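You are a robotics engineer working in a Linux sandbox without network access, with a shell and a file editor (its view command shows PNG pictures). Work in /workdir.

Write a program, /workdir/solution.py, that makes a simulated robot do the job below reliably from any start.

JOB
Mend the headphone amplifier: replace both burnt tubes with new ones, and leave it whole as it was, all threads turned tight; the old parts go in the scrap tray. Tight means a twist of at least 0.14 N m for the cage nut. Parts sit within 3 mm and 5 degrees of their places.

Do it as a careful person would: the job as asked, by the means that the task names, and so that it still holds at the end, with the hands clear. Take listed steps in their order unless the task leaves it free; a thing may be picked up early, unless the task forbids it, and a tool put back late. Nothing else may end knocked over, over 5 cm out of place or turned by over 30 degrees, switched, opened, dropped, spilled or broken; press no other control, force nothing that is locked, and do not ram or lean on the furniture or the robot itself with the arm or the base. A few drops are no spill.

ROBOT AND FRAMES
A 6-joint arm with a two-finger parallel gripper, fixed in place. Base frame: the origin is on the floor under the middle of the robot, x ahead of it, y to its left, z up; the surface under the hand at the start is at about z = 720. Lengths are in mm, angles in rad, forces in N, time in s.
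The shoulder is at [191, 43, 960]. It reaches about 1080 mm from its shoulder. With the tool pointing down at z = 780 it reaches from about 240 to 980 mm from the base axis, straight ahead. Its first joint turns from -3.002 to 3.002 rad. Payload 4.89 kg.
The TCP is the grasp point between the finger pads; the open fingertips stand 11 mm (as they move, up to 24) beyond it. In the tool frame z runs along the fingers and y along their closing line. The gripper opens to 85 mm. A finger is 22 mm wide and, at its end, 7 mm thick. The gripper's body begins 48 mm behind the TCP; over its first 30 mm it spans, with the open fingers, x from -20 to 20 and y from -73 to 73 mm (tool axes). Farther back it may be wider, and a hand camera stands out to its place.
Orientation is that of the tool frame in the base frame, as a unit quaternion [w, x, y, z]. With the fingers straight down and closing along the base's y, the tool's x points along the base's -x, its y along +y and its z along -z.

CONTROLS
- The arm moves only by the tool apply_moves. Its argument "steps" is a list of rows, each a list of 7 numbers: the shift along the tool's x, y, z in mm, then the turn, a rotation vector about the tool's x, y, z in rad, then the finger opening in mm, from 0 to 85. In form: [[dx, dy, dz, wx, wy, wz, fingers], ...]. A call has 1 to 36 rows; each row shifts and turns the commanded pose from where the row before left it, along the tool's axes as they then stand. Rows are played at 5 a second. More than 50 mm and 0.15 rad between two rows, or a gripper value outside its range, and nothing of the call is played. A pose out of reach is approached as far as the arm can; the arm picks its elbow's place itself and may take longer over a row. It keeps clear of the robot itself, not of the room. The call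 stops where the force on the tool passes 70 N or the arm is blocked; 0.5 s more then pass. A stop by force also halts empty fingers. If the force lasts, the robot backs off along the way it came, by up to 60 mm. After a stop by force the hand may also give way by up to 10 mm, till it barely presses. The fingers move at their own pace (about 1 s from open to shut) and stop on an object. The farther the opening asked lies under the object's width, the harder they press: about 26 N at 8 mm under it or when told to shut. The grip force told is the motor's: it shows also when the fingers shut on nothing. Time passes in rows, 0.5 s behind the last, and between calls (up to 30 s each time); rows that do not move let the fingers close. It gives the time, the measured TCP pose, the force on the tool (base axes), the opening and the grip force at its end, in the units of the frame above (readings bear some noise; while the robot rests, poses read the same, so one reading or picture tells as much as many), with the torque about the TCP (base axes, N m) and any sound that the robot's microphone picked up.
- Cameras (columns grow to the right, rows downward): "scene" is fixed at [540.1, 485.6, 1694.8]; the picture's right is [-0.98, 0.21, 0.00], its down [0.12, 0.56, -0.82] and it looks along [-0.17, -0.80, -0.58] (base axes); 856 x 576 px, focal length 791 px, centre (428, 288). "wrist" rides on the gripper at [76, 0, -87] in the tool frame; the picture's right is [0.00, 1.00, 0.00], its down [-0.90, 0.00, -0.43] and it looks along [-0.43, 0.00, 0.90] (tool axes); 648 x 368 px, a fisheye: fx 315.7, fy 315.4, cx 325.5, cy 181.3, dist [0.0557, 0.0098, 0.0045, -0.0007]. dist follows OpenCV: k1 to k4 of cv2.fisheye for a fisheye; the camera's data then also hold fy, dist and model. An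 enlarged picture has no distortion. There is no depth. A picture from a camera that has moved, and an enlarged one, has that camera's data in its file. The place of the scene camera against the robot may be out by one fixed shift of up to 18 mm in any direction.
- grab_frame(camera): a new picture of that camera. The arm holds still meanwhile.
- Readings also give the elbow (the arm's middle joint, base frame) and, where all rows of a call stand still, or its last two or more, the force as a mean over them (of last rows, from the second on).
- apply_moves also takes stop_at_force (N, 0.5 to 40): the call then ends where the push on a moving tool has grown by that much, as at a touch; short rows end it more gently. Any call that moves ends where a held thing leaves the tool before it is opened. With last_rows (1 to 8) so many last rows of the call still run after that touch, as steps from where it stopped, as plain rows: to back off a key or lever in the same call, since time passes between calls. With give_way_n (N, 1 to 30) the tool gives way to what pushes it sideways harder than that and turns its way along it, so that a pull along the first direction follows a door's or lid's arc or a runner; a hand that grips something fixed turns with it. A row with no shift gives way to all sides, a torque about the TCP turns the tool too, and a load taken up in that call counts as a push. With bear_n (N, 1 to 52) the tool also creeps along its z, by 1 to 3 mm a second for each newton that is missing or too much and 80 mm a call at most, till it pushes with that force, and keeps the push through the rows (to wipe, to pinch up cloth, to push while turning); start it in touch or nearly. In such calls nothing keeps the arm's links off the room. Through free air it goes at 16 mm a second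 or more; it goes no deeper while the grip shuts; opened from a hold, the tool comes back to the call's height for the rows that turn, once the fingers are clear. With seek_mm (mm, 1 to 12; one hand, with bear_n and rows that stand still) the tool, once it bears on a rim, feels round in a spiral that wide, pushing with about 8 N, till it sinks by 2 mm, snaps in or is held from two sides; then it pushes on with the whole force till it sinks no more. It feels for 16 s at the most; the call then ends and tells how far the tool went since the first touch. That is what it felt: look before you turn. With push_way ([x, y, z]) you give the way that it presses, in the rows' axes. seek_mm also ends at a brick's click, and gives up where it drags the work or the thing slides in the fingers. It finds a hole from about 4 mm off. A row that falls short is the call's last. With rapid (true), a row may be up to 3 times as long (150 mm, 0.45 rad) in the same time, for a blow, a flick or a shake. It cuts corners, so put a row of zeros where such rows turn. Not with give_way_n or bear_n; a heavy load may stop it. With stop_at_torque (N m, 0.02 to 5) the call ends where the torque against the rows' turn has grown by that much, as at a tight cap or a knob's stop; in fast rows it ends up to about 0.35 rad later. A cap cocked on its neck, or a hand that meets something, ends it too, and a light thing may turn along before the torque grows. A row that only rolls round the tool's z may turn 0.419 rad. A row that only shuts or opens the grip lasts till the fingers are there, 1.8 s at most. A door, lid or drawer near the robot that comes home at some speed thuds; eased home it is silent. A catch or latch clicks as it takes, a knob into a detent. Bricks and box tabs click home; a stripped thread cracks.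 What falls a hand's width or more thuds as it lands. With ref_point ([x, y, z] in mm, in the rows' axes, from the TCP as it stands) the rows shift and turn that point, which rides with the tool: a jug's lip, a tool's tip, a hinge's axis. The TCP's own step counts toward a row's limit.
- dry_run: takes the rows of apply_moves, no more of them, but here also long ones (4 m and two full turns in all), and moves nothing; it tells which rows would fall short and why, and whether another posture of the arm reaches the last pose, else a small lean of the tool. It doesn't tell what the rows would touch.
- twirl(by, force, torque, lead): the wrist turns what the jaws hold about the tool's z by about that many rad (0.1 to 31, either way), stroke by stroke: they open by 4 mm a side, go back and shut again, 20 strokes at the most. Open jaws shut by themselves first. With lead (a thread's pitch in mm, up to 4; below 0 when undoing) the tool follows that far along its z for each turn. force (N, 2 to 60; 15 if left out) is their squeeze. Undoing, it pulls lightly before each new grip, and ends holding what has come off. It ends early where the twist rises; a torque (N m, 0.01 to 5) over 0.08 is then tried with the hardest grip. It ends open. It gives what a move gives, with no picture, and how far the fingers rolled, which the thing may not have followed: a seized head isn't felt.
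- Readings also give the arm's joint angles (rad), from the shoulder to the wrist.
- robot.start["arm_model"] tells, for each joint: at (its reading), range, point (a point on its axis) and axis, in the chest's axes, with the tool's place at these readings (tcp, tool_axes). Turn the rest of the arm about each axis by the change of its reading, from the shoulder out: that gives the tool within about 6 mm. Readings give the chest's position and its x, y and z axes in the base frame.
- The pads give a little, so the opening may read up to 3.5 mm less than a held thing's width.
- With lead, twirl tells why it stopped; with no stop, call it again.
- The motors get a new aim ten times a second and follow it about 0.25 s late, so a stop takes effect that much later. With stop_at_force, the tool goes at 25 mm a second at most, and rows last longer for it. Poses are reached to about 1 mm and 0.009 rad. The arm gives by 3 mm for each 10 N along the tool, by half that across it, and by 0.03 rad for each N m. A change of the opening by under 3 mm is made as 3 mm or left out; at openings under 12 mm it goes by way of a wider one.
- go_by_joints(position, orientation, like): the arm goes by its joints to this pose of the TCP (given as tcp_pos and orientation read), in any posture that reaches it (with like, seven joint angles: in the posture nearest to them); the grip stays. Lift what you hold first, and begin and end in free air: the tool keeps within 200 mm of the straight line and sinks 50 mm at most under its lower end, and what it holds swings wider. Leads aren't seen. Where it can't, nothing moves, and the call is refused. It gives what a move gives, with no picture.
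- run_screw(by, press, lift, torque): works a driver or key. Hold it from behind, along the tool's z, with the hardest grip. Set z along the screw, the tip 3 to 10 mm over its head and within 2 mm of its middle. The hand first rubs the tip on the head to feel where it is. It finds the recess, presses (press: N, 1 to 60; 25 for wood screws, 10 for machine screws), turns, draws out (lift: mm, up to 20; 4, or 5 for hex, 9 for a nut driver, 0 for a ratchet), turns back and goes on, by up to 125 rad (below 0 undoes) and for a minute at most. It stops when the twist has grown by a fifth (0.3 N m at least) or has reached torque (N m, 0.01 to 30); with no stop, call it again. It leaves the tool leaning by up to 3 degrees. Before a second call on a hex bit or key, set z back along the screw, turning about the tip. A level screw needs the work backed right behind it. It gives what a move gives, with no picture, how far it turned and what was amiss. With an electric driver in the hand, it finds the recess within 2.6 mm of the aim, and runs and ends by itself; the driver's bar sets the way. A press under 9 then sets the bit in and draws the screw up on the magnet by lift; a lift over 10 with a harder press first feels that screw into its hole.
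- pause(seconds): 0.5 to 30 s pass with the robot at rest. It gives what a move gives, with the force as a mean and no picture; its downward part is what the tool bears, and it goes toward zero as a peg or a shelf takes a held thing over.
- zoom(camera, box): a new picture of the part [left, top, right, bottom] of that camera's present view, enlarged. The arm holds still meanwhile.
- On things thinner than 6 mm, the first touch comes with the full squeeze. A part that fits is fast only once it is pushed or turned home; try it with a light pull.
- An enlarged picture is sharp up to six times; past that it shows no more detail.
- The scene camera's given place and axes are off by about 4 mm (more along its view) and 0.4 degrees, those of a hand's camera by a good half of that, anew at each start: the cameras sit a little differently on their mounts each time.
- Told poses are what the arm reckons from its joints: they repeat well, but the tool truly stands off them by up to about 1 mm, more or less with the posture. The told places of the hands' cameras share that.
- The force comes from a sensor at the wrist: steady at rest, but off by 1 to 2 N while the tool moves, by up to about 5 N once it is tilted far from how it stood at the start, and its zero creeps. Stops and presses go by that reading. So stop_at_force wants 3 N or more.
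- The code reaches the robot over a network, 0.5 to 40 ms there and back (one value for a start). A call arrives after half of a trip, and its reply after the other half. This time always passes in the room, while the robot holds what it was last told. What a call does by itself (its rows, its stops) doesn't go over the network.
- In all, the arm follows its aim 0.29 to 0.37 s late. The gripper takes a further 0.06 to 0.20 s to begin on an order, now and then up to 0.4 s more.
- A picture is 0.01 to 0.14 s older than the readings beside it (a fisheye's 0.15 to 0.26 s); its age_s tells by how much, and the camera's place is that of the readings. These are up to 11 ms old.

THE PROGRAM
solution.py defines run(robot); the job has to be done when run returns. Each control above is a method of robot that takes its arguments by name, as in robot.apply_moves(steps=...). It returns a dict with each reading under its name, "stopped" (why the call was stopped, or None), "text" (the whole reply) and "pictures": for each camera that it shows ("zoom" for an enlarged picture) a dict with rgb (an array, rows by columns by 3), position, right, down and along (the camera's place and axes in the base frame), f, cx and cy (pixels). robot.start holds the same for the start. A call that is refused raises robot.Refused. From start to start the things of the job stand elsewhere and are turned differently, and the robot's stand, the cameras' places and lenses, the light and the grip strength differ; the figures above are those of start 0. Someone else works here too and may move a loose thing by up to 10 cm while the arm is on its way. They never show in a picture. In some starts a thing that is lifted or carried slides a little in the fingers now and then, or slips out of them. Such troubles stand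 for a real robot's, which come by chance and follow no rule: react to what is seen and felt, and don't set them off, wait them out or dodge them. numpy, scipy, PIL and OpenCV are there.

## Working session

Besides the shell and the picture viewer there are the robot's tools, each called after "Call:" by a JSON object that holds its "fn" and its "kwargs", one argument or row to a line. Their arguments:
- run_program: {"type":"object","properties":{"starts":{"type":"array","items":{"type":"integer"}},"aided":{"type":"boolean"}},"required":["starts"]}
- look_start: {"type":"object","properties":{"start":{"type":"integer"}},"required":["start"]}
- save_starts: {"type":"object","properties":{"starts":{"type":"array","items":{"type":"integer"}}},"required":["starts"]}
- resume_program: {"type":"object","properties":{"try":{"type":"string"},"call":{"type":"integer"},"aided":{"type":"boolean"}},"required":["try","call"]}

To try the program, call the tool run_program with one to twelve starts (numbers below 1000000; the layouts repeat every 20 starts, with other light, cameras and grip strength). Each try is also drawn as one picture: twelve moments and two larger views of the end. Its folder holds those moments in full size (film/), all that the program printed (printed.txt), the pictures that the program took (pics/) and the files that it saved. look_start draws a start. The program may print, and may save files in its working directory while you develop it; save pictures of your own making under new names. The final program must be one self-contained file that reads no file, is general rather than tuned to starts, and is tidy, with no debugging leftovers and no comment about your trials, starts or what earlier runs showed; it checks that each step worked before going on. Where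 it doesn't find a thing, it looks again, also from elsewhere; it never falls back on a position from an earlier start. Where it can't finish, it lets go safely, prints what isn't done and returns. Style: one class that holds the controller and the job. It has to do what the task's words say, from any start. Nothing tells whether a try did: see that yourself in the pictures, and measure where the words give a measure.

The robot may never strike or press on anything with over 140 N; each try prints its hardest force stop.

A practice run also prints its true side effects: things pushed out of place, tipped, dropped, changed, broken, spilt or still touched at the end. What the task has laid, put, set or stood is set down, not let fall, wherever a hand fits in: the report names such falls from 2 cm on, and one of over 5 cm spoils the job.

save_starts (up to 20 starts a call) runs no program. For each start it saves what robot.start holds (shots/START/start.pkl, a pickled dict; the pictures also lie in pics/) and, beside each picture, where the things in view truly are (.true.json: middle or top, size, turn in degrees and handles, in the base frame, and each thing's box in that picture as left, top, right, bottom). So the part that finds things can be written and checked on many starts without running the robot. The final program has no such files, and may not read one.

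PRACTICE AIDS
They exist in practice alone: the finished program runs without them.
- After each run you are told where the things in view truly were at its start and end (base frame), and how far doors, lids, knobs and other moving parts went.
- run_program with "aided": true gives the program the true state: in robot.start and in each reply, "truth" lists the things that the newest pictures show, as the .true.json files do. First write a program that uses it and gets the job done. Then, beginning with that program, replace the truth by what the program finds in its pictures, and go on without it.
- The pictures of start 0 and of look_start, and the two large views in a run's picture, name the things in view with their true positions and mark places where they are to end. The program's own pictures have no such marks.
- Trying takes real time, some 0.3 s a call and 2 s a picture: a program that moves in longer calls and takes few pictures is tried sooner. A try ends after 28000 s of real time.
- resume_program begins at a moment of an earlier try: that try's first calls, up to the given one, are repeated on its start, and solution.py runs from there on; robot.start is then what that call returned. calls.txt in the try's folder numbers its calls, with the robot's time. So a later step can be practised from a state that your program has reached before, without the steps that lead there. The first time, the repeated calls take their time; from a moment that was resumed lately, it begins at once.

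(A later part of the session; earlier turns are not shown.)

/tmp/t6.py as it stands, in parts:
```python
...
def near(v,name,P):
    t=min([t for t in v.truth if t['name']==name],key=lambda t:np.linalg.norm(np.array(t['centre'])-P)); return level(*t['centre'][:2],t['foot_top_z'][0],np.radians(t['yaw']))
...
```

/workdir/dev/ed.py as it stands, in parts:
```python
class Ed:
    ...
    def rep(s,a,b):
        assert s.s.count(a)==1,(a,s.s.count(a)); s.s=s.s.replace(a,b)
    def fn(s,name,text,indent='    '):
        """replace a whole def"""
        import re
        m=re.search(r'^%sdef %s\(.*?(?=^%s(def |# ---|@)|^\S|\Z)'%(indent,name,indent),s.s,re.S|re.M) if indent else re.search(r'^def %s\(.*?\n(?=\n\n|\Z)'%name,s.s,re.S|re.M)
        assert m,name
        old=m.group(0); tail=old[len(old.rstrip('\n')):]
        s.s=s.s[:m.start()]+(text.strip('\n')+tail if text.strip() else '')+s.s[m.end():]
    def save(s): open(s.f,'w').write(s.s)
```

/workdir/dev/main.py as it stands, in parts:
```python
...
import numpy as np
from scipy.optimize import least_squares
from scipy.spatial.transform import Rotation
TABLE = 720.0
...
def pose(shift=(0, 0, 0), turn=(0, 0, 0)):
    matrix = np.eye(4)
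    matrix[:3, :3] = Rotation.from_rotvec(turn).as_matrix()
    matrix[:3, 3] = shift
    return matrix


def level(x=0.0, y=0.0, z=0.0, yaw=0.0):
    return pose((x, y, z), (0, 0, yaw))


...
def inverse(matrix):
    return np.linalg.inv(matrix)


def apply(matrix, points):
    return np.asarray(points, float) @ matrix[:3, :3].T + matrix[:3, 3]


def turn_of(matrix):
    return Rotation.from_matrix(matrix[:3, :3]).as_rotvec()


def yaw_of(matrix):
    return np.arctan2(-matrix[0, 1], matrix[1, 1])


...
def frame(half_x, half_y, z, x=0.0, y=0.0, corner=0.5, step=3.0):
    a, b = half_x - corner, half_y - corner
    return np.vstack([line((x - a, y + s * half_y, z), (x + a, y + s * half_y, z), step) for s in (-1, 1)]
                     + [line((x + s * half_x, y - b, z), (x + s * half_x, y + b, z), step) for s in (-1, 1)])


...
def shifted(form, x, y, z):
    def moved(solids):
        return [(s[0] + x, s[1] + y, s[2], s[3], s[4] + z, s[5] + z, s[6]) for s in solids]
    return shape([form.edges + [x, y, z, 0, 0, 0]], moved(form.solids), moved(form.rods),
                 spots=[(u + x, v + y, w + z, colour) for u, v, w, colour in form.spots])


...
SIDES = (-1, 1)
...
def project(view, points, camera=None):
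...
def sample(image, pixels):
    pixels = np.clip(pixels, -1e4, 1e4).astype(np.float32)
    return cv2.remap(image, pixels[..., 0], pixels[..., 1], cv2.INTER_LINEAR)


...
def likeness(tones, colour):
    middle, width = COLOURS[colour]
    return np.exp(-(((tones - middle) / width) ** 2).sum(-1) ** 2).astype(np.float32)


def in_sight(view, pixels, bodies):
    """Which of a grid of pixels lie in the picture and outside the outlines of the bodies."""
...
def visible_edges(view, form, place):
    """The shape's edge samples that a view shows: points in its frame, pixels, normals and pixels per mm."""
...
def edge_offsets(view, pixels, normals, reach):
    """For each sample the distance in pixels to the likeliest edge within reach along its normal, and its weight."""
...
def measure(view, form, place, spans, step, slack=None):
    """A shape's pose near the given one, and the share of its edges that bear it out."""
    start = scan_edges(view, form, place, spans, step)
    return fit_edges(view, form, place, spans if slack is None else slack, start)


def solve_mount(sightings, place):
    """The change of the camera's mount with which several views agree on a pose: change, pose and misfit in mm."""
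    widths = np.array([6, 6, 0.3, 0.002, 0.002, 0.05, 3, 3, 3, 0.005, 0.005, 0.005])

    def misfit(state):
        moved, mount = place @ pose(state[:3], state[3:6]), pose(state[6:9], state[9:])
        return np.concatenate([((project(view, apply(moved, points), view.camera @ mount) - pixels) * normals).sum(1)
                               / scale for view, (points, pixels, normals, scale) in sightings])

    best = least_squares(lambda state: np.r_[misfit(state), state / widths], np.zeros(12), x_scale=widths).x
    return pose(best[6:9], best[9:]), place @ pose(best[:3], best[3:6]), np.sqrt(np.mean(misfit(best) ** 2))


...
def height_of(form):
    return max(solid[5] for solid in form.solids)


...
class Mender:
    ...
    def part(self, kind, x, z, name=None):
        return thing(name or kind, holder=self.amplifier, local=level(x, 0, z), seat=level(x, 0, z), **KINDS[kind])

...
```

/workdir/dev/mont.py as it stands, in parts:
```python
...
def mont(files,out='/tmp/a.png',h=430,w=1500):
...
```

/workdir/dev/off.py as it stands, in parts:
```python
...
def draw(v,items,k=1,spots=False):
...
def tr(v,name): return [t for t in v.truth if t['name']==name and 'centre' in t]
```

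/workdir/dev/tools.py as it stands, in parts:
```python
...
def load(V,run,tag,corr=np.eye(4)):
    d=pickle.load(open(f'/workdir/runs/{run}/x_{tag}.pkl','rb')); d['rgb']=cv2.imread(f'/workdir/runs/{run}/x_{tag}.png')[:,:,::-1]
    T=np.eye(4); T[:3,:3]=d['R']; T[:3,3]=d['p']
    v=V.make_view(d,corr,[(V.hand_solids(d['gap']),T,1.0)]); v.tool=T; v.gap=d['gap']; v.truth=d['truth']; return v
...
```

```bash
cd /workdir && sed -n 820,1200p dev/main.py
```

```text
    def check_hold(self, view):
        """See how the held part lies between the fingers: it may have slid or tilted."""
        part = self.held
        view.bodies = view.hand
        middle = height_of(part.form) * 0.8
        form, place = shifted(part.form, 0, 0, -middle), where(part) @ level(z=middle)
        across = 4.9 if part.turns > 2 else 2.1
        start = scan_edges(view, form, raised(place, -2.8), [across, across, 7, 0, 0, 0], 0.7)
        place, share = fit_edges(view, form, place, [3, 3, 5, 0.01, 0.02, 0.01 * (part.turns < 3)], start)
        if share > 0.5:
            part.local = inverse(self.tool) @ place @ level(z=-middle)
        return share > 0.5

    def look_at(self, part, place):
        """An enlarged picture of a part at a pose and of what lies round it."""
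        return self.look(apply(place, 0.6 * height_of(part.form) * UP), 216 if part.turns > 2 else 350)

    # ------------------------------------------------------------ handling

    def approach(self, item, plan):
        """Go over the tool pose that a plan gives, and see from there that the thing it rests on has not moved."""
        for _ in range(4):
            before = item.local
            self.cross(plan())
            self.find(item)
            if shift_between(before, item.local) < 10:
                return
        raise RuntimeError(f"the {item.name} keeps moving")

    def best_grip(self, part):
        """The least awkward grip, as a tool pose in the part's frame. A leaning hand reaches farther with a tube."""
        place = where(part)
        height = max(part.grip, TABLE + 1.5 + finger_reach(part.width) - place[2, 3])
        goal = self.tray if any(part is tube for tube in self.burnt) else self.amplifier
        spare = posture(raised(goal.local, 110) @ DOWN).spare
        options = []
        for lean in (0, -0.13, 0.13, -0.26, 0.26, -0.4, 0.4) if part.form is TUBE else (0,):
            for yaw in turns(part.turns):
                grip = level(z=height, yaw=yaw) @ pose(turn=(0, lean, 0)) @ DOWN
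                short = max(40 - spare + WRIST * lean, 0)
                options.append((self.strain(place @ grip, part.opening, part) + short ** 2, grip))
        return min(options, key=lambda option: option[0])[1]

    def reach_for(self, part):
        """Find a part and bring the open jaws round it."""
        self.opening = part.opening
        self.approach(part.holder or part, lambda: where(part) @ self.best_grip(part))
        grip = self.best_grip(part)
        hover = height_of(part.form) + 55 - grip[2, 3]
        self.go(self.above(where(part) @ grip), within_reach(raised(where(part) @ grip, hover)))
        view = self.hiding(self.look_at(part, where(part)), part)
        place, share = measure(view, part.form, where(part), [4, 4, 0, 0, 0, 0.03 * (part.turns < 3)], 0.8)
        if share < 0.45:
            raise RuntimeError(f"the {part.name} is not where it should be")
        part.local = part.local @ inverse(where(part)) @ place
        hover = height_of(part.form) + finger_reach(part.opening) + 8 - grip[2, 3]
        self.settle(raised(place @ grip, hover))
        self.feel((place @ grip)[2, 3] - self.aim[2, 3], 6, step=4)
        if self.tool[2, 3] - (place @ grip)[2, 3] > 3:
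            raise RuntimeError(f"the fingers met something over the {part.name}")

    def shut_on(self, part):
        """Shut the jaws on a part, and on two flats if it is a nut."""
        self.jaws(0)
        if abs(self.gap - part.width) > 3:
            raise RuntimeError(f"the jaws did not shut on the {part.name}")
        askew, way = FACE / 2 - np.arccos(min(self.gap / CORNERS, 1)), -np.sign(self.roll) or 1
        for turn in (askew, FACE - 2 * askew):
            if part.form is NUT and self.gap > FLATS + 0.7 and turn > 0.05:
                self.jaws(part.opening)
                self.play(self.rolling(way * turn) + [self.row()] * 2)
                self.jaws(0)

    def pick(self, part):
        """Take a part off the amplifier, out of the stand or up from the table."""
        self.reach_for(part)
        place, lift = where(part), 15 if part.holder is None else part.lift
        if part.form is NUT and part.holder is self.amplifier:
            self.unscrew(part)
            place[2, 3] = self.tool[2, 3] - part.grip
        else:
            self.shut_on(part)
        if part.turns > 2:
            place = level(*place[:3, 3], posture(self.tool).yaw)
        part.holder, part.local, self.held = self.hand, inverse(self.tool) @ place, part
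        if self.feel(lift, 30, step=4):
            raise RuntimeError(f"the {part.name} does not come free")

    def let_go(self, holder, place):
        """Leave the held part, which rests at a place on a holder or on the table."""
        part, self.held = self.held, None
        part.holder, part.local = holder, place if holder is None else inverse(where(holder)) @ place
        self.withdraw(part)

    def withdraw(self, part):
        """Open the jaws and draw the hand up from a part."""
        self.jaws(part.opening)
        self.go(within_reach(raised(self.aim, where(part)[2, 3] + height_of(part.form) + 60 - self.aim[2, 3])))

    def best_place(self, options):
        """Of (cost, pose) options for the held part, the pose that suits the hand best."""
        part = self.held
        return min(options, key=lambda o: o[0] + self.strain(o[1] @ inverse(part.local), part.opening, part))[1]

    def parking(self):
        """A place on the free table top for the held part, near the amplifier and with room for the hand."""
        part = self.held
        blocked = (~self.free | (self.elbow_room < 30)).astype(np.uint8)
        for item in self.known(part):
            corners = (apply(where(item), points_in(item.form.solids, 100))[:, :2] - CORNER) / CELL
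            hull = cv2.convexHull(np.rint(corners).astype(np.int32))
            margin = 40 if max(height_of(item.form), height_of(part.form)) > 50 or item is self.stand else 10
            cv2.fillConvexPoly(blocked, hull, 1)
            cv2.polylines(blocked, [hull], True, 1, int(2 * margin / CELL))
        room = CELL * cv2.distanceTransform(1 - blocked, cv2.DIST_L2, 3)
        spots = CORNER + 2 * CELL * np.argwhere(room[::2, ::2] > 10)[:, ::-1]
        radius = np.linalg.norm(spots - BASE, axis=1)
        cost = (np.linalg.norm(spots - self.amplifier.local[:2, 3], axis=1) / 2
                + 10 * np.maximum(np.maximum(400 - radius, radius - 790), 0))
        foot = np.unique(points_in(part.form.solids, 25) * [1, 1, 0], axis=0)
        options = []
        for yaw in turns(24):
            least = on_map(room, spots[:, None] + apply(level(yaw=yaw), foot)[:, :2]).min(1)
            total = cost + 0.5 * np.maximum(40 - least, 0) ** 2
            options.append((total.min(), level(*spots[total.argmin()], TABLE, yaw)))
        return self.best_place(options)

    def set_down(self, holder, place):
        """Lower the held part until it stands at a place, and let it go."""
        part = self.held
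        target = place @ inverse(part.local)
        self.go(self.above(target), raised(target, 22))
        touched = self.feel(-30, 4)
        if not touched or where(part)[2, 3] - place[2, 3] > 13:
            raise RuntimeError(f"the {part.name} did not come to stand")
        self.let_go(holder, level(*where(part)[:2, 3], place[2, 3], yaw_of(place)))

    def park(self):
        """Stand the held part on the table, having seen from above that its place is free."""
        place = self.parking()
        for _ in range(3):
            self.cross(place @ inverse(self.held.local))
            view = self.look()
            rows, columns = np.indices(CELLS)
            near = np.hypot(*(CORNER + CELL * np.dstack([columns, rows]) - place[:2, 3]).transpose(2, 0, 1)) < 170
            self.free &= ~(self.chart(view)[1] & near)
            before, place = place, self.parking()
            if apart(before, place) < 40:
                break
        self.set_down(None, place)

    def scrap(self):
        """Stand the held tube in the scrap tray."""
        def plan():
            options = [(abs(abs(y) - 35) + abs(x) + 3000 * any(
                apart(level(x, y), other.local) < 45 for other in self.family(self.tray)[1:]),
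                self.tray.local @ level(x, y, 4, yaw)) for x in (-18, 0, 18) for y in (-50, -35, 0, 35, 50)
                for yaw in turns(12)]
            return self.best_place(options) @ inverse(self.held.local)

        self.approach(self.tray, plan)
        self.set_down(self.tray, plan() @ self.held.local)

    def mount_part(self):
        """Put the held part on its seat in the amplifier. Where it lands beside it, look again and try round it."""
        part, amplifier = self.held, self.amplifier
        ways = 1 if part is self.cage else 2 if part is self.retainer else 24
        places = [amplifier.local @ part.seat @ level(yaw=yaw) for yaw in turns(ways)]
        wound_back = [200 * posture(place @ inverse(part.local)).roll * (part.form is NUT) for place in places]
        seat = inverse(amplifier.local) @ self.best_place(zip(wound_back, places))

        def target():
            return amplifier.local @ seat @ inverse(part.local)

        self.approach(amplifier, target)
        if part is self.cage:
            self.aim_at(part)
            self.settle(self.above(target()))
            if self.feel(target()[2, 3] + 36 - self.aim[2, 3], 8, step=5):
                raise RuntimeError("the cage met something on its way down")
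        for offset in SEEK:
            self.go(raised(target(), 50 if part.form is TUBE else 36))
            self.aim_at(part)
            self.settle(raised(pose((*offset, 0)) @ target(), 24))
            if self.lower_onto(part, seat):
                return
            self.feel(target()[2, 3] + 24 - self.aim[2, 3], 20, step=4)
        raise RuntimeError(f"the {part.name} does not go on")

    def aim_at(self, part):
        """Measure the held part and the amplifier under it in one picture."""
        amplifier = self.amplifier
        view = self.look_at(part, raised(where(part), -10))
        self.check_hold(view)
        self.hiding(view, *self.family(amplifier))
        place, share = measure(view, self.assembly(amplifier), amplifier.local, [3, 3, 0, 0, 0, 0], 0.8,
                               [1, 1, 0, 0, 0, 0.002])
        if share < 0.3:
            raise RuntimeError("the amplifier is not where it should be")
        if part.mate:
            mate = shifted(part.mate, part.seat[0, 3], 0, 0)
            closer, share = measure(self.hiding(view, amplifier), mate, place, [1.2, 1.2, 0, 0, 0, 0], 0.4)
            place = closer if share > 0.5 else place
        amplifier.local = place

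    def lower_onto(self, part, seat):
        """Lower the held part onto its seat, make it fast and let it go; tells whether it went home."""
        place = self.amplifier.local @ seat

        def height():
            return where(part)[2, 3] - place[2, 3]

        self.feel(-height() - 4, 4)
        if height() > part.touch + 2.5:
            self.feel(-height() - 4, 8)
        if height() > part.touch + 2.5:
            self.check_hold(self.look_at(part, where(part)))
        if height() > part.touch + 3.5:
            return False
        if part.form is NUT:
            return self.screw_on(part)
        if part.push and not self.press_home(part):
            return False
        self.let_go(self.amplifier, self.amplifier.local @ part.seat)
        return True

    def press_home(self, part):
        """Push until the part snaps in, or holds against a light pull."""
        for force in (part.push, part.push + 9):
            reply = self.feel(-force / 2 - 6, force, step=1.5)
            if reply and "snap" in str(reply.get("heard")) or self.feel(4, 3, step=1):
                return True
            self.feel(-8, 4)
        return False

    def recover(self, part):
        """Find a part that has slipped out of the fingers."""
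        self.find(self.amplifier)
        seat = self.amplifier.local @ part.seat
        if apart(seat, part.local) < 20:
            view = self.hiding(self.look_at(part, seat))
            place, share = measure(view, part.form, seat, [4, 4, 0, 0, 0, 0.03 * (part.turns < 3)], 0.8)
            if share > 0.6:
                part.holder, part.local, part.lost = self.amplifier, inverse(self.amplifier.local) @ place, False
                return
        raise RuntimeError(f"the {part.name} was not found after it fell")

    # ------------------------------------------------------------ threads

    def regrip(self, nut, way, height):
        """Open the jaws, centre them at a height over the nut's seat, roll back by whole flats and shut them."""
        self.jaws(nut.opening - 2)
        x, y, z = where(nut)[:3, 3]
        shift = self.aim[:3, :3].T @ (np.array([x, y, z + nut.grip + height]) - self.aim[:3, 3])
        back = -way * FACE * ((ROLL + way * self.roll) // FACE)
        self.play([[*shift, 0, 0, 0, self.opening]] + self.rolling(back) + [self.row()])
        self.shut_on(nut)

    def unscrew(self, nut):
        """Turn the nut off stroke by stroke, until a light pull lifts it."""
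        height = 0.0
        for _ in range(13):
            self.regrip(nut, -1, height)
            stroke = ROLL + self.roll
            self.play(self.rolling(-stroke, PITCH))
            height += PITCH * stroke / (2 * np.pi)
            if not self.feel(6, 4, step=1):
                return
        raise RuntimeError("the cage nut does not come off")

    def screw_on(self, nut):
        """Start the nut on its stud and turn it tight; tells whether the thread caught."""
        self.play(self.rolling(ROLL - self.roll, PITCH, 0.3), bear_n=4)
        caught = self.feel(5, 3.5, step=1)
        if not caught:
            self.feel(10, 10)
            return False
        self.held, nut.holder, nut.local = None, self.amplifier, nut.seat
        self.tighten(nut)
        self.withdraw(nut)
        return True

    def tighten(self, nut):
        """Run the nut down in long strokes, then turn it in short steps until the twist shows it tight."""
        height, zeros, twists, snug = nut.touch - PITCH, [], [0.0], 0
        for _ in range(60):
            if not zeros or self.roll > ROLL - 0.15:
                self.regrip(nut, 1, height)
                height = max(height - PITCH * (ROLL - self.roll) / (2 * np.pi), 0)
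                zeros.append(self.twist)
            if snug:
                self.play(self.rolling(0.07) + [self.row()] * 2)
                twists.append(self.twist - np.median(zeros))
                if twists[-1] > TWIST or np.greater(twists, ENOUGH).sum() >= 3:
                    return
                snug = 4 if twists[-1] > 0.06 else snug - 1
            else:
                stopped = self.play(self.rolling(ROLL - self.roll, PITCH), stop_at_torque=0.08)["stopped"]
                snug = 4 if stopped or self.twist - np.median(zeros) > 0.06 else 0
        raise RuntimeError("the cage nut does not come tight")

    # ------------------------------------------------------------ the job

    def persist(self, step, tries=4):
        """Do a step; after a mishap, get the hand clear and do it again."""
        for left in range(tries - 1, -1, -1):
            try:
                return step()
            except RuntimeError:
                if not left:
                    raise
                self.draw_back()

    def draw_back(self):
        if not self.held:
            self.jaws(min(max(self.gap + 12, 32), 85))
        self.feel(min(self.above(self.aim)[2, 3] - self.aim[2, 3] + 2, 130), 30, step=5)

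    def move(self, part, put):
        """Take a part from wherever it is and put it somewhere."""
        def step():
            if part.lost:
                self.recover(part)
            if self.held is not part:
                self.pick(part)
            put()
        self.persist(step)

    def mend(self):
        steps = ([("take off a cage nut", nut, self.park) for nut in self.nuts]
                 + [("take off the cage", self.cage, self.park)]
                 + [("take off a cap", cap, self.park) for cap in self.caps]
                 + [("take off the retainer", self.retainer, self.park)]
                 + [("scrap a burnt tube", tube, self.scrap) for tube in self.burnt]
                 + [("fit a new tube", tube, self.mount_part) for tube in self.new]
                 + [("refit the retainer", self.retainer, self.mount_part)]
                 + [("refit a cap", cap, self.mount_part) for cap in self.caps]
                 + [("refit the cage", self.cage, self.mount_part)]
                 + [("tighten a cage nut", nut, self.mount_part) for nut in self.nuts])
        try:
            self.persist(self.survey, 2)
            self.persist(self.calibrate)
            while steps:
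                self.move(*steps[0][1:])
                steps.pop(0)
        except (RuntimeError, self.robot.Refused) as mishap:
            print(f"Stopped: {mishap}. Not done: {', '.join(step[0] for step in steps)}.")
        self.retire()

    def retire(self):
        """Put down what is still held and take the hand away."""
        try:
            self.draw_back()
            if self.held:
                self.persist(self.park)
            self.go(within_reach(raised(self.above(self.aim), 100)))
        except (RuntimeError, self.robot.Refused) as mishap:
            print(f"The hand could not be cleared: {mishap}.")


def run(robot):
    Mender(robot).mend()
```

View /tmp/a.png

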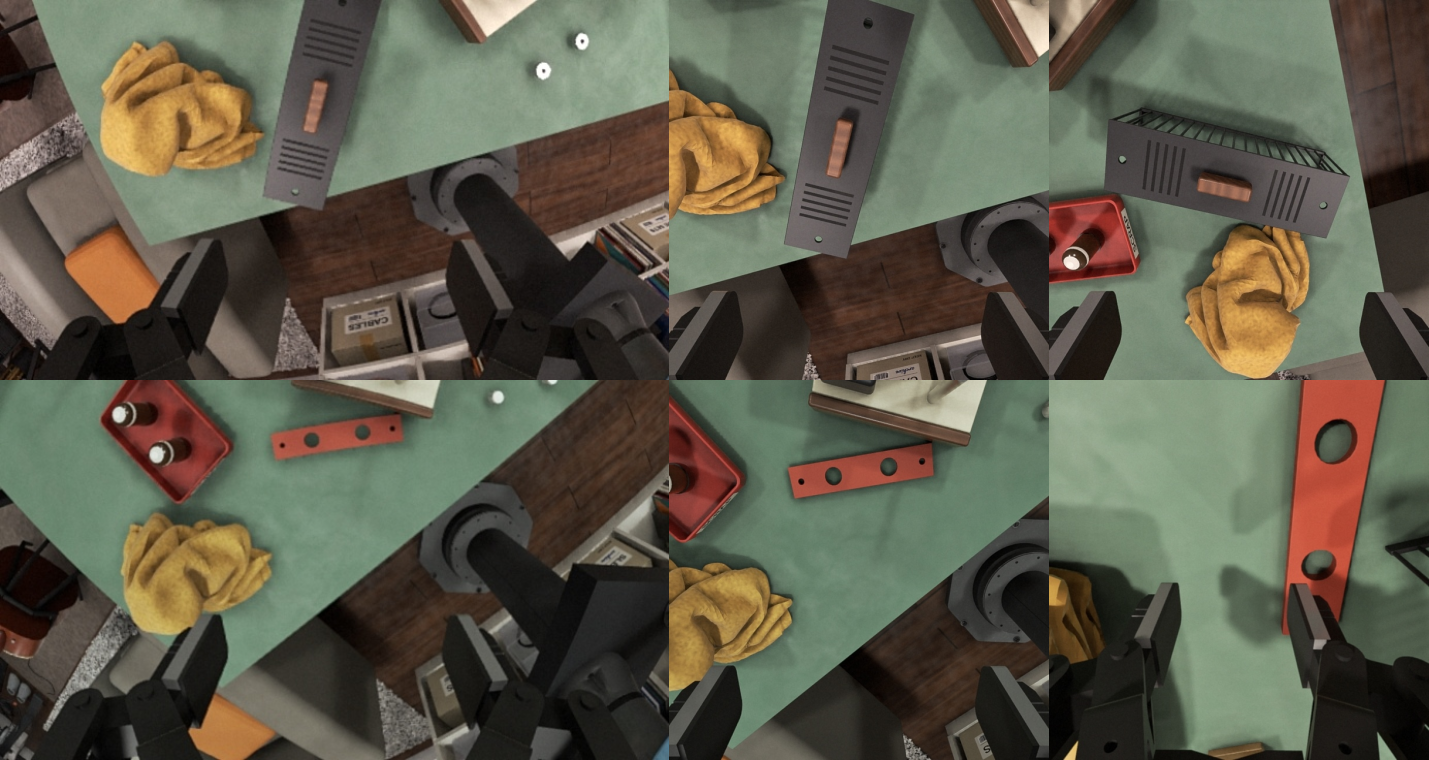

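```bash
cd /workdir && cat dev/hook.py && cat dev/droppics.py && cat dev/off.py && cat dev/mk.sh dev/sum.sh dev/lg.sh dev/ed.py dev/mont.py; nproc; free -g | head -2; ls runs
```

```text
# ======== dev hook ========
import time as _time, pickle as _pickle, traceback as _tb
_LOG=open('log.txt','w'); _S=SimpleNamespace(m=None,n=0,t=0,truth=[],pic=0,depth=0,last={},seen={})
np.set_printoptions(precision=2,suppress=True,linewidth=200)
def _log(*a): print(f'{_S.n:4d} {_S.t:6.1f}'+' '*_S.depth,*a,file=_LOG,flush=True)
def _p(P): return '(%.1f %.1f %.1f y%.1f t%.1f)'%(*P[:3,3],np.degrees(yaw_of(P)),np.degrees(np.arccos(min(1,abs(P[2,2])))))
class _Spy:
    def __init__(s,r): s.r=r; s.start=r.start; s.Refused=r.Refused
    def __getattr__(s,name):
        def f(**k):
            try: r=getattr(s.r,name)(**k)
            except s.r.Refused as e: _log('REFUSED',name,str(e)[:300],k); raise
            _S.n+=1; _S.t=r.get('time_s',_S.t)
            if 'truth' in r:
                _S.truth=r['truth']
                for t in r['truth']:
                    if t['name']=='scrap tray' and 'top' in t: t['centre']=t['top'][:2]+[734.]; t['tilt']=0; t['foot_top_z']=[]
                    if t['name'] in('headphone amplifier','tube stand','scrap tray','amplifier leaflet') and 'centre' in t:
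                        o=_S.seen.get(t['name'])
                        if o is not None and np.linalg.norm(np.array(o)-t['centre'])>2.1: _log('MOVED',t['name'],o,t['centre'],t['yaw'])
                        if o is None or np.linalg.norm(np.array(o)-t['centre'])>2.1: _S.seen[t['name']]=t['centre']
            if 'tcp_pos' in r:
                _log('.',len(k.get('steps',[])),{a:b for a,b in k.items() if a!='steps'} or '',r['tcp_pos'],'F',r['force'],'Tz',r['torque'][2],'g',r['finger_gap'],'j7',r['joint angles'][-1],(r['stopped'] or '')[8:75],r.get('heard') or '')
                if r['stopped'] and 'as much as was asked' not in r['stopped'] and 'amount asked' not in r['stopped']: _log('STOP',r['stopped'],'|',r['text'][-200:].replace('\n',' / '))
            else:
                _S.pic=_S.n; _S.picture=list(r['pictures'].values())[0]
            return r
        return f
def _wrap(name):
    f=getattr(Mender,name)
    def g(self,*a,**k):
        _log('>',name,*[x.name if hasattr(x,'name') else _p(x) if isinstance(x,np.ndarray) and x.shape==(4,4) else '' for x in a]); _S.depth+=1
        try: r=f(self,*a,**k)
        except RuntimeError as e:
            if not hasattr(e,'told'): e.told=1; _log('MISHAP',e); _truth(None)
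            raise
        finally: _S.depth-=1
        if name in('confirm','search','check_hold','lower_onto','press_home'): _log('<',name,r)
        if name=='settle': _log('< miss',level(yaw=-posture(a[0]).bearing)[:3,:3]@(self.tool[:3,3]-a[0][:3,3]))
        if name=='check_hold': _log('  hold',_p(self.held.local)); _truth(self.held)
        if name=='calibrate': _log('  mount',self.mount[:3,3],np.degrees(turn_of(self.mount)))
        if name in('withdraw',): _truth(None,self.tool)
        return r
    setattr(Mender,name,g)
def _truth(item,near=None):
    for t in _S.truth:
        if 'centre' not in t: continue
        P=where(item) if item else near
        if (P is None and t['name'] not in('amplifier leaflet',) and 'shirt' not in t['name']) or (P is not None and np.linalg.norm(P[:2,3]-t['centre'][:2])<10):
            _log('  T',t['name'],t['centre'],t['yaw'],t['tilt'],t['foot_top_z'],*(['est',_p(P)] if item else []))
for _n in('survey','calibrate','pick','reach_for','withdraw','tighten','park','scrap','mount_part','aim_at','lower_onto','press_home','unscrew','screw_on','set_down','find','search','confirm','check_hold','settle','draw_back','retire','recover','stand_up','locate','inspect'):
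    if hasattr(Mender,_n): _wrap(_n)
_look=Mender.look
def _look2(self,*a,**k):
    v=_look(self,*a,**k); v.n=_S.n; v.rgb=np.ascontiguousarray(_S.picture['rgb'][:,:,::-1]); v.draw=v.rgb.copy()
    d={a:b for a,b in _S.picture.items() if a!='rgb'}
    st=dict(pic=d,tool=self.tool,gap=self.gap,mount=self.mount,green=self.green,truth=_S.truth,opening=self.opening,roll=self.roll,
        things=[(t.name,None if t.holder is None else 'hand' if t.holder is self.hand else [u is t.holder for u in self.things].index(True),t.local,getattr(t,'lost',False)) for t in self.things],free=np.packbits(self.free),room=np.minimum(self.elbow_room,255).astype(np.uint8))
    _pickle.dump(st,open(f'v{v.n:04d}.pkl','wb')); cv2.imwrite(f'v{v.n:04d}.jpg',v.rgb,[cv2.IMWRITE_JPEG_QUALITY,96]); return v
Mender.look=_look2
_fit=fit_edges
def fit_edges(view,form,place,slack,start=None):
    P,q=_fit(view,form,place,slack,start); d=inverse(place)@P
    p,px,n,sc=visible_edges(view,form,P)
    _log(f'fit v{view.n} n{len(p)} q{q:.2f}',_p(P),'d',d[:3,3],np.degrees(turn_of(d)),'col %.2f'%colour_match(view,form,P) if form.spots else '')
    return P,q
_solve=solve_mount
def solve_mount(*a):
    r=_solve(*a); _log('misfit %.2f'%r[2],_p(r[1])); return r
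def run(robot):
    t0=_time.time()
    try: Mender(_Spy(robot)).mend()
    except Exception: _log(_tb.format_exc()); print(_tb.format_exc()[-400:])
    _log('END real',_time.time()-t0)

_rec=Mender.recover
def _rec2(self,part):
    if not getattr(part,'shot',0):
        part.shot=1; P=part.local.copy(); back=self.aim.copy(); _log('DROP',part.name,_p(P)); self.opening=85
        for z in (1060,):
            b=posture(level(*P[:2,3],z)@DOWN).bearing
            for r in (-2.4,-.8,.8,2.4):
                self.go(within_reach(level(*P[:2,3],z,b-r)@DOWN)); self.look(); self.look(np.r_[P[:2,3],780],300)
        _truth(None); self.opening=part.opening; self.go(back)
    return _rec(self,part)
Mender.recover=_rec2
import sys,pickle,cv2,time,glob,numpy as np
sys.path.insert(0,'/workdir/dev')
import main as V
from main import *
from mont import mont
np.set_printoptions(precision=2,suppress=True,linewidth=190)
class Fake:
    Refused=KeyError
    def __init__(s): s.start=pickle.load(open('/workdir/shots/0/start.pkl','rb'))
def old(m,run,tag):
    d=pickle.load(open(f'/workdir/runs/{run}/x_{tag}.pkl','rb')); d['rgb']=cv2.imread(f'/workdir/runs/{run}/x_{tag}.png')[:,:,::-1]
    T=np.eye(4); T[:3,:3]=d['R']; T[:3,3]=d['p']; m.hand.local=m.aim=T; m.gap=d['gap']
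    if m.green is None: m.green=table_green(d)
    v=make_view(d,m.mount,m.green); v.hand=[(gripper(d['gap']),T,.8)]; v.truth=d['truth']; v.rgb=d['rgb']; return v
def state(run,n):
    """Mender and view as at picture n of a hooked run"""
    f=glob.glob(f'/workdir/runs/{run}*')[0]; s=pickle.load(open(f'{f}/v{n:04d}.pkl','rb')); m=Mender(Fake())
    d=dict(s['pic']); d['rgb']=cv2.imread(f'{f}/v{n:04d}.jpg')[:,:,::-1]
    m.hand.local=m.aim=s['tool']; m.gap=s['gap']; m.mount=s['mount']; m.green=s['green']; m.opening=s['opening']; m.roll=s['roll']
    m.free=np.unpackbits(s['free'])[:CELLS[0]*CELLS[1]].reshape(CELLS)>0; m.elbow_room=s['room'].astype(np.float32)
    for t,(nm,h,l,lost) in zip(m.things,s['things']):
        t.holder=None if h is None else m.hand if h=='hand' else m.things[h]; t.local=l; t.lost=lost
        if h=='hand': m.held=t
    v=make_view(d,m.mount,m.green); v.hand=[(gripper(m.gap),m.tool,.8)]; v.truth=s['truth']; v.rgb=d['rgb']; return m,v
def draw(v,items,k=1,spots=False):
    im=cv2.resize(np.ascontiguousarray(v.rgb[:,:,::-1]).astype(np.uint8),None,fx=k,fy=k,interpolation=cv2.INTER_CUBIC)
    for form,place in items:
        p,px,n,sc=visible_edges(v,form,place)
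        if len(p):
            off,w=edge_offsets(v,px,n,np.maximum(.45*sc,1.65))
            for q,o,ww,s in zip(px,off,w,sc):
                cv2.circle(im,tuple(np.round(((q+.5)*k-.5)*8).astype(int)),10,(0,255,0) if ww>.5 and abs(o)<.65*max(.45*s,1.65) else (0,0,255),-1,cv2.LINE_AA,3)
        if spots:
            for s in form.spots:
                q=project(v,apply(place,[s[:3]])); l=likeness(sample(v.tone,q[None])[0,0],s[3])
                cv2.circle(im,tuple(np.round((q[0]+.5)*k).astype(int)),4,(255,255,0) if l>.5 else (255,0,255),1)
    return im
def tr(v,name): return [t for t in v.truth if t['name']==name and 'centre' in t]
#!/bin/bash
cd /workdir; if [ "$1" = final ]; then cp dev/main.py solution.py; else cat dev/main.py dev/hook.py ${1:+dev/$1.py} > solution.py; fi; python3 -m py_compile solution.py && wc -l solution.py
#!/bin/bash
# summary of hooked runs: dev/sum.sh 009
for d in /workdir/runs/$1*; do echo "== $(basename $d) $(grep -c . $d/log.txt) lines; $(grep END $d/log.txt | cut -c1-30); $(head -c 150 $d/printed.txt)"; grep -E "MISHAP|MOVED|REFUSED|Traceback|lower_onto False|check_hold False|press_home False|confirm False" $d/log.txt | tr -s ' ' | cut -c1-110 | head -${2:-8}; done
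#!/bin/bash
# dev/lg.sh RUN FROM TO : compact log
awk -v a=$2 -v b=$3 '$1>=a && $1<=b' /workdir/runs/$1/log.txt | tr -s ' ' | grep -v "> confirm\|< confirm\|> check_hold\|> settle\|> find\|> aim_at" | sed -E "s/^ ?([0-9]+) [0-9.]+ /\1 /; s/in row ([0-9]+): the force on the tool chan.{0,30}/STOP\1/; s/'stop_at_force'/f/; s/, /,/g; s/ j7 [-0-9.]+//" | cut -c1-130 | head -${4:-70}
class Ed:
    def __init__(s,f='/workdir/dev/main.py'): s.f=f; s.s=open(f).read()
    def rep(s,a,b):
        assert s.s.count(a)==1,(a,s.s.count(a)); s.s=s.s.replace(a,b)
    def fn(s,name,text,indent='    '):
        """replace a whole def"""
        import re
        m=re.search(r'^%sdef %s\(.*?(?=^%s(def |# ---|@)|^\S|\Z)'%(indent,name,indent),s.s,re.S|re.M) if indent else re.search(r'^def %s\(.*?\n(?=\n\n|\Z)'%name,s.s,re.S|re.M)
        assert m,name
        old=m.group(0); tail=old[len(old.rstrip('\n')):]
        s.s=s.s[:m.start()]+(text.strip('\n')+tail if text.strip() else '')+s.s[m.end():]
    def save(s): open(s.f,'w').write(s.s)
import sys,cv2,numpy as np
def mont(files,out='/tmp/a.png',h=430,w=1500):
    ims=[cv2.imread(f) if isinstance(f,str) else f for f in files]
    ims=[cv2.resize(i,(int(i.shape[1]*h/i.shape[0]),h),interpolation=cv2.INTER_AREA) for i in ims]
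    rows=[[]];x=0
    for i in ims:
        if x+i.shape[1]>w and rows[-1]: rows.append([]);x=0
        rows[-1].append(i);x+=i.shape[1]
    W=max(sum(i.shape[1] for i in r) for r in rows)
    cv2.imwrite(out,np.vstack([np.hstack(r+[np.zeros((h,W-sum(i.shape[1] for i in r),3),np.uint8)]) for r in rows]))
if __name__=='__main__':
    mont(sys.argv[3:],h=int(sys.argv[1]),w=int(sys.argv[2]))
2
               total        used        free      shared  buff/cache   available
Mem:               3           0           3           0           0           3
002_start19
003_start19
004_start19
005_start19
006_start0
006_start11
006_start2
006_start3
006_start4
006_start7
007_start19
007_start39
007_start59
007_start79
008_start1
008_start10
008_start12
008_start13
008_start14
008_start15
008_start5
008_start6
008_start8
008_start9
009_start0
009_start10
009_start13
009_start2
010_start10
010_start15
010_start21
010_start23
010_start24
010_start25
010_start26
010_start27
010_start28
010_start29
010_start31
010_start37
```

```bash
cd /workdir && for r in 009_start10 010_start10 010_start15 010_start23 010_start25 010_start27; do echo == $r; n=$(grep -n "slipped" runs/$r/log.txt | head -1 | cut -d: -f1); [ -n "$n" ] && sed -n "$((n-7)),$((n))p" runs/$r/log.txt | tr -s ' ' | cut -c1-200; done
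```

```text
== 009_start10
 99 235.2 . 7 {'stop_at_force': 6} [484.9, 571.7, 904.0] F [0.2, -0.2, 0.4] Tz 0.02 g 36.5 j7 -1.688 
 99 235.2 > shut_on cage (0.0 0.0 136.0 y180.0 t0.0)
 100 236.7 . 1 [484.9, 571.9, 903.3] F [0.4, 0.7, 0.3] Tz 0.03 g 14.1 j7 -1.688 
 100 236.7 T tube retainer [486.0, 573.0, 848.0] -41.0 0 [844.0, 852.0]
 100 236.7 T tube cage [485.0, 572.0, 833.0] -41.0 0 [767.0, 899.0]
 101 239.8 . 33 {'stop_at_force': 30} [484.8, 571.7, 955.8] F [-0.1, 0.0, -0.5] Tz 0.01 g 0.0 j7 -1.688 in row 14: the held thing left the tool; the commanded pose is now 
 101 239.8 STOP time_s: 239.8 / tcp_pos: [484.8, 571.7, 955.8] / orientation: [0.001, 0.937, -0.348, -0.001] / force: [-0.1, 0.0, -0.5] / torque: [-0.01, 0.0, 0.01] / finger_gap: 0.0 / gripper_force: 
 101 239.8 MISHAP the cage slipped out of the fingers
== 010_start10
== 010_start15
 309 566.9 < miss [-0.47 0.71 0.24]
 310 568.9 . 7 {'stop_at_force': 6} [148.9, 641.3, 856.1] F [-0.1, 0.4, -0.3] Tz 0.03 g 35.6 j7 -2.182 
 311 570.3 . 1 [148.8, 641.4, 856.1] F [-0.3, 0.6, 0.3] Tz 0.05 g 14.0 j7 -2.182 
 312 571.7 . 4 {'stop_at_force': 30} [149.1, 641.4, 870.8] F [0.1, -0.1, -3.7] Tz 0.03 g 14.0 j7 -2.183 
 312 571.7 > mount_part
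 313 573.1 . 18 [149.3, 641.8, 999.0] F [0.1, -0.1, -0.8] Tz 0.02 g 0.0 j7 -2.183 in row 5: the held thing left the tool; the commanded pose is now t 
 313 573.1 STOP stopped in row 5: the held thing left the tool; the commanded pose is now the measured one | 873] / chest position: [0.0, 0.2, 960.0] / chest axes: [[1.0, 0.0, 0.0], [0.0, 1.0, -0.0001
 313 573.1 MISHAP the cage slipped out of the fingers
== 010_start23
 248 469.4 < miss [-0.52 -0.6 -0.1 ]
 249 470.9 . 4 {'stop_at_force': 6} [539.5, -360.9, 744.9] F [-0.8, -0.3, 0.4] Tz 0.01 g 48.1 j7 0.703 
 250 472.1 . 1 [539.5, -360.9, 745.0] F [-0.6, -0.5, 0.3] Tz 0.0 g 34.0 j7 0.703 
 251 473.5 . 4 {'stop_at_force': 30} [539.9, -361.0, 759.6] F [-0.6, -0.8, -0.8] Tz -0.01 g 34.0 j7 0.703 
 251 473.5 > mount_part
 252 474.9 . 18 [539.6, -361.1, 902.0] F [-0.2, 0.0, 0.0] Tz 0.0 g 0.0 j7 0.702 in row 5: the held thing left the tool; the commanded pose is now t 
 252 474.9 STOP stopped in row 5: the held thing left the tool; the commanded pose is now the measured one | st position: [0.1, -0.3, 960.1] / chest axes: [[1.0, 0.0, -0.0001], [0.0, 1.0, 0.0001], [0.
 252 474.9 MISHAP the retainer slipped out of the fingers
== 010_start25
 251 494.5 < miss [ 0.09 -0.61 0.4 ]
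 252 496.0 . 4 {'stop_at_force': 6} [550.2, -309.7, 745.3] F [0.8, 0.2, 0.2] Tz 0.01 g 48.3 j7 -0.799 
 253 497.3 . 1 [550.2, -309.7, 745.5] F [1.0, 0.1, 0.6] Tz 0.02 g 34.0 j7 -0.796 
 254 498.8 . 4 {'stop_at_force': 30} [550.3, -309.7, 759.8] F [0.2, -0.5, -1.3] Tz 0.01 g 34.0 j7 -0.796 
 254 498.8 > mount_part
 255 500.6 . 23 [550.0, -311.7, 928.2] F [0.5, -0.1, -0.2] Tz 0.0 g 0.0 j7 -0.791 in row 7: the held thing left the tool; the commanded pose is now t thud
 255 500.6 STOP stopped in row 7: the held thing left the tool; the commanded pose is now the measured one | ition: [-0.1, -0.0, 960.1] / chest axes: [[1.0, 0.0, 0.0], [0.0, 1.0, 0.0001], [0.0, -0.000
 255 500.6 MISHAP the retainer slipped out of the fingers
== 010_start27
 129 244.2 > settle (543.5 221.6 930.3 y89.4 t0.0)
 130 245.9 . 5 [544.0, 221.6, 930.2] F [0.3, 0.6, 1.1] Tz 0.0 g 36.4 j7 -1.384 
 130 245.9 < miss [ 0.5 -0.04 -0.06]
 131 247.9 . 7 {'stop_at_force': 6} [544.1, 221.4, 902.6] F [-1.0, 1.1, 0.7] Tz -0.01 g 36.4 j7 -1.384 
 132 249.3 . 1 [544.0, 221.3, 902.7] F [-1.1, 1.0, 0.7] Tz -0.02 g 13.9 j7 -1.389 
 133 251.5 . 33 {'stop_at_force': 30} [544.0, 221.4, 936.2] F [-0.8, 0.1, 0.3] Tz -0.04 g 0.0 j7 -1.388 in row 9: the held thing left the tool; the commanded pose is now t 
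 133 251.5 STOP stopped in row 9: the held thing left the tool; the commanded pose is now the measured one | 71] / chest position: [-0.0, 0.1, 960.2] / chest axes: [[1.0, 0.0, 0.0001], [0.0, 1.0, 0.0]
 133 251.5 MISHAP the cage slipped out of the fingers
```

```bash
cd /workdir && ls runs/010_start27 | grep -v "^v0" ; cat runs/010_start27/printed.txt | head -30; grep -n "" runs/010_start23/calls.txt | sed -n 250,258p | cut -c1-400
```

```text
calls.txt
film
film.png
log.txt
pics
printed.txt
solution.py
Stopped: the amplifier was not found. Not done: take off the cage, take off a cap, take off a cap, take off the retainer, scrap a burnt tube, scrap a burnt tube, fit a new tube, fit a new tube, refit the retainer, refit a cap, refit a cap, refit the cage, tighten a cage nut, tighten a cage nut.
250:250 472.1 s apply_moves
251:251 473.5 s apply_moves
252:252 474.9 s apply_moves
253:253 476.3 s apply_moves
254:254 478.2 s apply_moves
255:255 484.2 s apply_moves
256:256 484.2 s grab_frame
257:257 484.2 s zoom
258:258 488.1 s apply_moves
```

```bash
cd /workdir && cp dev/main.py dev/main_010.py && python3 -c "
import scipy,numpy,cv2;print(scipy.__version__,numpy.__version__,cv2.__version__)"; for r in 010_start15 010_start23 010_start25 010_start27; do echo == $r; grep -A22 "DROP" runs/$r/log.txt | tr -s ' ' | grep -E "DROP|T tube (cage|ret)" | cut -c1-150; ls runs/$r/v*.jpg | tail -40 | xargs -n1 basename | tr '\n' ' ' | sed 's/.jpg//g'; echo; done; python3 - <<'E'
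import pickle,cv2
s=pickle.load(open('/workdir/runs/010_start15/v0318.pkl','rb')); print({k:v for k,v in s['pic'].items()}); print(cv2.imread('/workdir/runs/010_start15/v0318.jpg').shape)
print([t for t in s['truth'] if t['name']=='tube cage'])
E
```

```text
1.16.1 2.3.5 4.12.0
== 010_start15
 315 575.4 DROP cage (150.3 642.0 862.9 y15.2 t0.2)
 327 588.9 T tube retainer [439.0, 525.0, 848.0] -22.0 0 [844.0, 852.0]
 327 588.9 T tube cage [155.0, 667.0, 786.0] 13.0 0 [720.0, 852.0]
v0181 v0183 v0190 v0196 v0198 v0204 v0210 v0212 v0220 v0222 v0231 v0233 v0241 v0243 v0250 v0252 v0258 v0260 v0268 v0270 v0278 v0280 v0287 v0289 v0295 v0297 v0304 v0306 v0317 v0318 v0320 v0321 v0323 v0324 v0326 v0327 v0330 v0332 v0335 v0338 
== 010_start23
 254 478.2 DROP retainer (540.7 -361.2 877.0 y-90.1 t0.3)
 266 495.9 T tube retainer [532.0, -357.0, 724.0] -80.0 0 [720.0, 728.0]
 266 495.9 T tube cage [-99.0, -740.0, 786.0] -180.0 0 [720.0, 852.0]
v0115 v0121 v0123 v0129 v0135 v0137 v0143 v0149 v0151 v0157 v0163 v0165 v0172 v0178 v0180 v0186 v0192 v0194 v0200 v0206 v0208 v0214 v0216 v0224 v0226 v0232 v0234 v0243 v0245 v0256 v0257 v0259 v0260 v0262 v0263 v0265 v0266 v0268 v0271 v0274 
== 010_start25
 257 503.0 DROP retainer (550.4 -311.5 902.7 y179.4 t0.2)
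 269 518.9 T tube retainer [551.0, -370.0, 724.0] -169.0 0 [720.0, 728.0]
 269 518.9 T tube cage [150.0, -642.0, 786.0] -150.0 0 [720.0, 852.0]
v0119 v0125 v0127 v0133 v0139 v0141 v0147 v0153 v0155 v0161 v0167 v0169 v0175 v0181 v0183 v0189 v0195 v0197 v0203 v0209 v0211 v0218 v0220 v0227 v0229 v0235 v0237 v0246 v0248 v0259 v0260 v0262 v0263 v0265 v0266 v0268 v0269 v0271 v0274 v0277 
== 010_start27
 135 253.7 DROP cage (543.5 221.7 800.5 y-90.6 t0.0)
 147 268.3 T tube retainer [544.0, 223.0, 848.0] -91.0 0 [844.0, 852.0]
 147 268.3 T tube cage [546.0, 223.0, 833.0] -91.0 2 [766.0, 901.0]
v0003 v0005 v0007 v0009 v0011 v0013 v0015 v0017 v0019 v0067 v0073 v0075 v0121 v0127 v0129 v0137 v0138 v0140 v0141 v0143 v0144 v0146 v0147 v0149 v0151 v0153 v0155 v0158 v0160 v0162 v0164 v0167 v0169 v0171 v0173 
{'position': array([ 218.1,  676.8, 1146.4]), 'right': array([ 0.4606, -0.8876,  0.0009]), 'down': array([-0.8026, -0.4161,  0.4274]), 'along': array([-0.379 , -0.1977, -0.904 ]), 'f': 577.2, 'cx': 326.8, 'cy': 399.0, 'age_s': 0.255}
(648, 648, 3)
[{'name': 'tube cage', 'centre': [155.0, 667.0, 786.0], 'size': [228.0, 68.0, 132.0], 'yaw': 13.0, 'tilt': 0, 'foot_top_z': [720.0, 852.0]}]
```

```bash
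cd /workdir && python3 - <<'E'
import sys; sys.path.insert(0,'dev')
from ed import Ed
e=Ed()
e.rep("from scipy.optimize import least_squares","from scipy.optimize import differential_evolution, least_squares")
e.fn('scan_edges','''
def after_moves(place, points, moves):
    """Where points of a thing at a pose lie after each of the moves: shifts, then turns, in its frame."""
    turned = points @ Rotation.from_rotvec(moves[:, 3:]).as_matrix().transpose(0, 2, 1)
    return apply(place, turned + moves[:, None, :3])


def edge_judge(view, form, place, blur):
    """A function that tells of small moves of a shape how well each lines it up with the view's edges."""
    points, _, normals, scale = visible_edges(view, form, place)
    if len(points) < 10:
        return lambda moves: -np.linalg.norm(moves, axis=1) / 1000
    thin = slice(None, None, 1 + len(points) // 250)
    points, normals = points[thin], normals[thin]
    gx, gy = view.gx, view.gy
    power = (gx * gx + gy * gy).mean(-1) + 0.015 ** 2
    field = cv2.GaussianBlur(np.dstack([(gx * gx - gy * gy).mean(-1) / power, 2 * (gx * gy).mean(-1) / power]),
                             (0, 0), max(0.8, blur * np.median(scale)))
    wanted = np.c_[normals[:, 0] ** 2 - normals[:, 1] ** 2, 2 * normals[:, 0] * normals[:, 1]]
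    return lambda moves: (sample(field, project(view, after_moves(place, points, moves))) * wanted).sum(2).mean(1)


def colour_judge(view, form, place):
    """A function that tells of moves of a shape how well each fits its colours, with other colours round it."""
    points, colours = np.array([spot[:3] for spot in form.spots], float), np.array([spot[3] for spot in form.spots])
    clear = np.zeros(view.size[::-1], np.float32)
    clear[:] = in_sight(view, np.dstack(np.indices(clear.shape)[::-1]), view.bodies)
    fields = {colour: cv2.GaussianBlur((likeness(view.tone, colour) - 0.3) * clear, (0, 0), 3)
              for colour in set(colours) - {"green"}}

    def judge(moves):
        pixels = project(view, after_moves(place, points, moves))
        return (sum(sample(field, pixels[:, colours == colour]).mean(1) for colour, field in fields.items())
                - sample(fields[colours[0]], pixels[:, colours == "green"]).mean(1))
    return judge


def scan_edges(view, form, place, spans, step):
    """Of all moves within the spans, the one that lines the shape up best."""
    lever = np.linalg.norm(form.edges[:, :3], axis=1).max()
    counts = np.ceil(np.multiply(spans, [1, 1, 1, lever, lever, lever]) / step).astype(int)
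    moves = np.array(list(itertools.product(*(np.linspace(-s, s, 2 * n + 1) for s, n in zip(spans, counts)))))
    judge = edge_judge(view, form, place, step / 2)
    best = moves[np.concatenate([judge(chunk) for chunk in np.array_split(moves, 1 + len(moves) // 2000)]).argmax()]
    return place @ pose(best[:3], best[3:])


def evolve(judges, place, spans):
    """The pose within the spans round a given one that the judges like best, bred from many random moves."""
    def cost(moves):
        return -sum(judge(moves.T) for judge in judges)

    moves = np.random.default_rng(0).uniform(-1, 1, (16000, 6)) * spans
    first = moves[np.concatenate([cost(chunk.T) for chunk in np.split(moves, 8)]).argsort()[:200]]
    best = differential_evolution(cost, np.outer(spans, SIDES), strategy="rand1bin", maxiter=150, tol=0.002, init=first,
                                  recombination=0.9, seed=0, polish=False, updating="deferred", vectorized=True).x
    return place @ pose(best[:3], best[3:])
''',indent='')
e.fn('fit_edges','''
def fit_edges(views, form, place, slack, start=None):
    """Refine a pose on edges, held to it by a prior of the given widths; also gives the share of edges found."""
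    widths, nudges = np.maximum(slack, 1e-6), np.repeat([0.05, 0.0005], 3)
    first = np.eye(4) if start is None else inverse(place) @ start
    state = np.r_[first[:3, 3], turn_of(first)]

    def moved(values):
        return place @ pose(values[:3], values[3:])

    for reach in (1.6, 1.2, 0.8, 0.6, 0.45, 0.45):
        terms = []
        for view in views:
            points, pixels, normals, scale = visible_edges(view, form, moved(state))
            if len(points) >= 10:
                limit = np.maximum(reach * scale, 1.2 + reach)
                shifts = project(view, after_moves(place, points, state + np.diag(nudges))) - pixels
                terms.append((*edge_offsets(view, pixels, normals, limit), limit, (shifts * normals).sum(-1).T / nudges))
        if not terms:
            return place, 0.0
        (offset, weight, limit, slope), change = map(np.concatenate, zip(*terms)), np.zeros(6)
        for _ in range(5):
            miss = np.abs(offset - slope @ change) / limit
            trust = weight * np.maximum(1 - miss ** 2, 0) ** 2 / (1 + (3 * miss) ** 2) / (0.7 * limit) ** 2
            change = np.linalg.solve((slope.T * trust) @ slope + np.diag(widths ** -2.0),
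                                     (slope.T * trust) @ offset - state / widths ** 2)
        state += change
    return moved(state), float(np.mean(weight * (miss < 0.65)))
''',indent='')
e.rep("return fit_edges(view, form, place, spans if","return fit_edges([view], form, place, spans if")
e.rep("place, share = fit_edges(view, form, place, [3, 3, 5,","place, share = fit_edges([view], form, place, [3, 3, 5,")
e.rep('''def solve_mount(sightings, place):''','''def tumbled(views, form, near, radius):
    """The pose of a shape that lies any way up near a level pose, and the share of its edges that bear it out."""
    top = form.spots[0][2]
    form, place = shifted(form, 0, 0, -top), level(*near[:2, 3], TABLE + 95, yaw_of(near))
    place = evolve([colour_judge(view, form, place) for view in views], place, [radius, radius, 95, 1.8, 1.2, 1.6])
    for spans, blur in (([10, 10, 10, 0.4, 0.1, 0.1], 1.5), ([3, 3, 3, 0.1, 0.03, 0.03], 0.6)):
        place = evolve([edge_judge(view, form, place, blur) for view in views]
                       + [colour_judge(view, form, place) for view in views], place, spans)
    place, share = fit_edges(views, form, place, [3, 3, 3, 0.1, 0.03, 0.03])
    return place @ level(z=-top), share


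def solve_mount(sightings, place):''')
e.save()
E
cat > /tmp/t20.py <<'E'
import sys; sys.path.insert(0,'/workdir/dev')
from off import *
cases=[('010_start15',[318,321,324,327],'cage'),('010_start23',[257,260,263,266],'retainer'),('010_start25',[260,263,266,269],'retainer'),('010_start27',[138,141,144,147],'cage')]
ims=[]
for run,ns,kind in cases:
    ms=[state(run,n) for n in ns]; m=ms[-1][0]; vs=[v for _,v in ms]; part=getattr(m,kind)
    for v in vs: v.bodies=v.hand+[(m.tray.form.solids,m.tray.local,2)]
    t=time.time(); P,q=tumbled(vs,part.form,part.local,170)
    T=tr(vs[-1],'tube '+kind)[0]
    print(run,'%.1fs q%.2f'%(time.time()-t,q),apply(P,(0,0,height_of(part.form)/2)),np.degrees(yaw_of(P)).round(1),np.degrees(np.arccos(P[2,2])).round(1),T['centre'],T['yaw'],T['tilt'])
    ims+=[draw(v,[(part.form,P)],1,True) for v in vs]
mont(ims,h=370,w=1500)
E
python3 /tmp/t20.py
```

```text
010_start15 5.1s q0.77 [155.55 667.27 786.36] 12.9 0.3 [155.0, 667.0, 786.0] 13.0 0
010_start23 3.3s q0.99 [ 532.6  -358.18  724.56] -79.9 0.3 [532.0, -357.0, 724.0] -80.0 0
010_start25 3.5s q1.00 [ 552.71 -369.83  723.49] -169.2 1.1 [551.0, -370.0, 724.0] -169.0 0
010_start27 5.5s q0.89 [545.5  221.1  833.04] -90.9 2.2 [546.0, 223.0, 833.0] -91.0 2
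```

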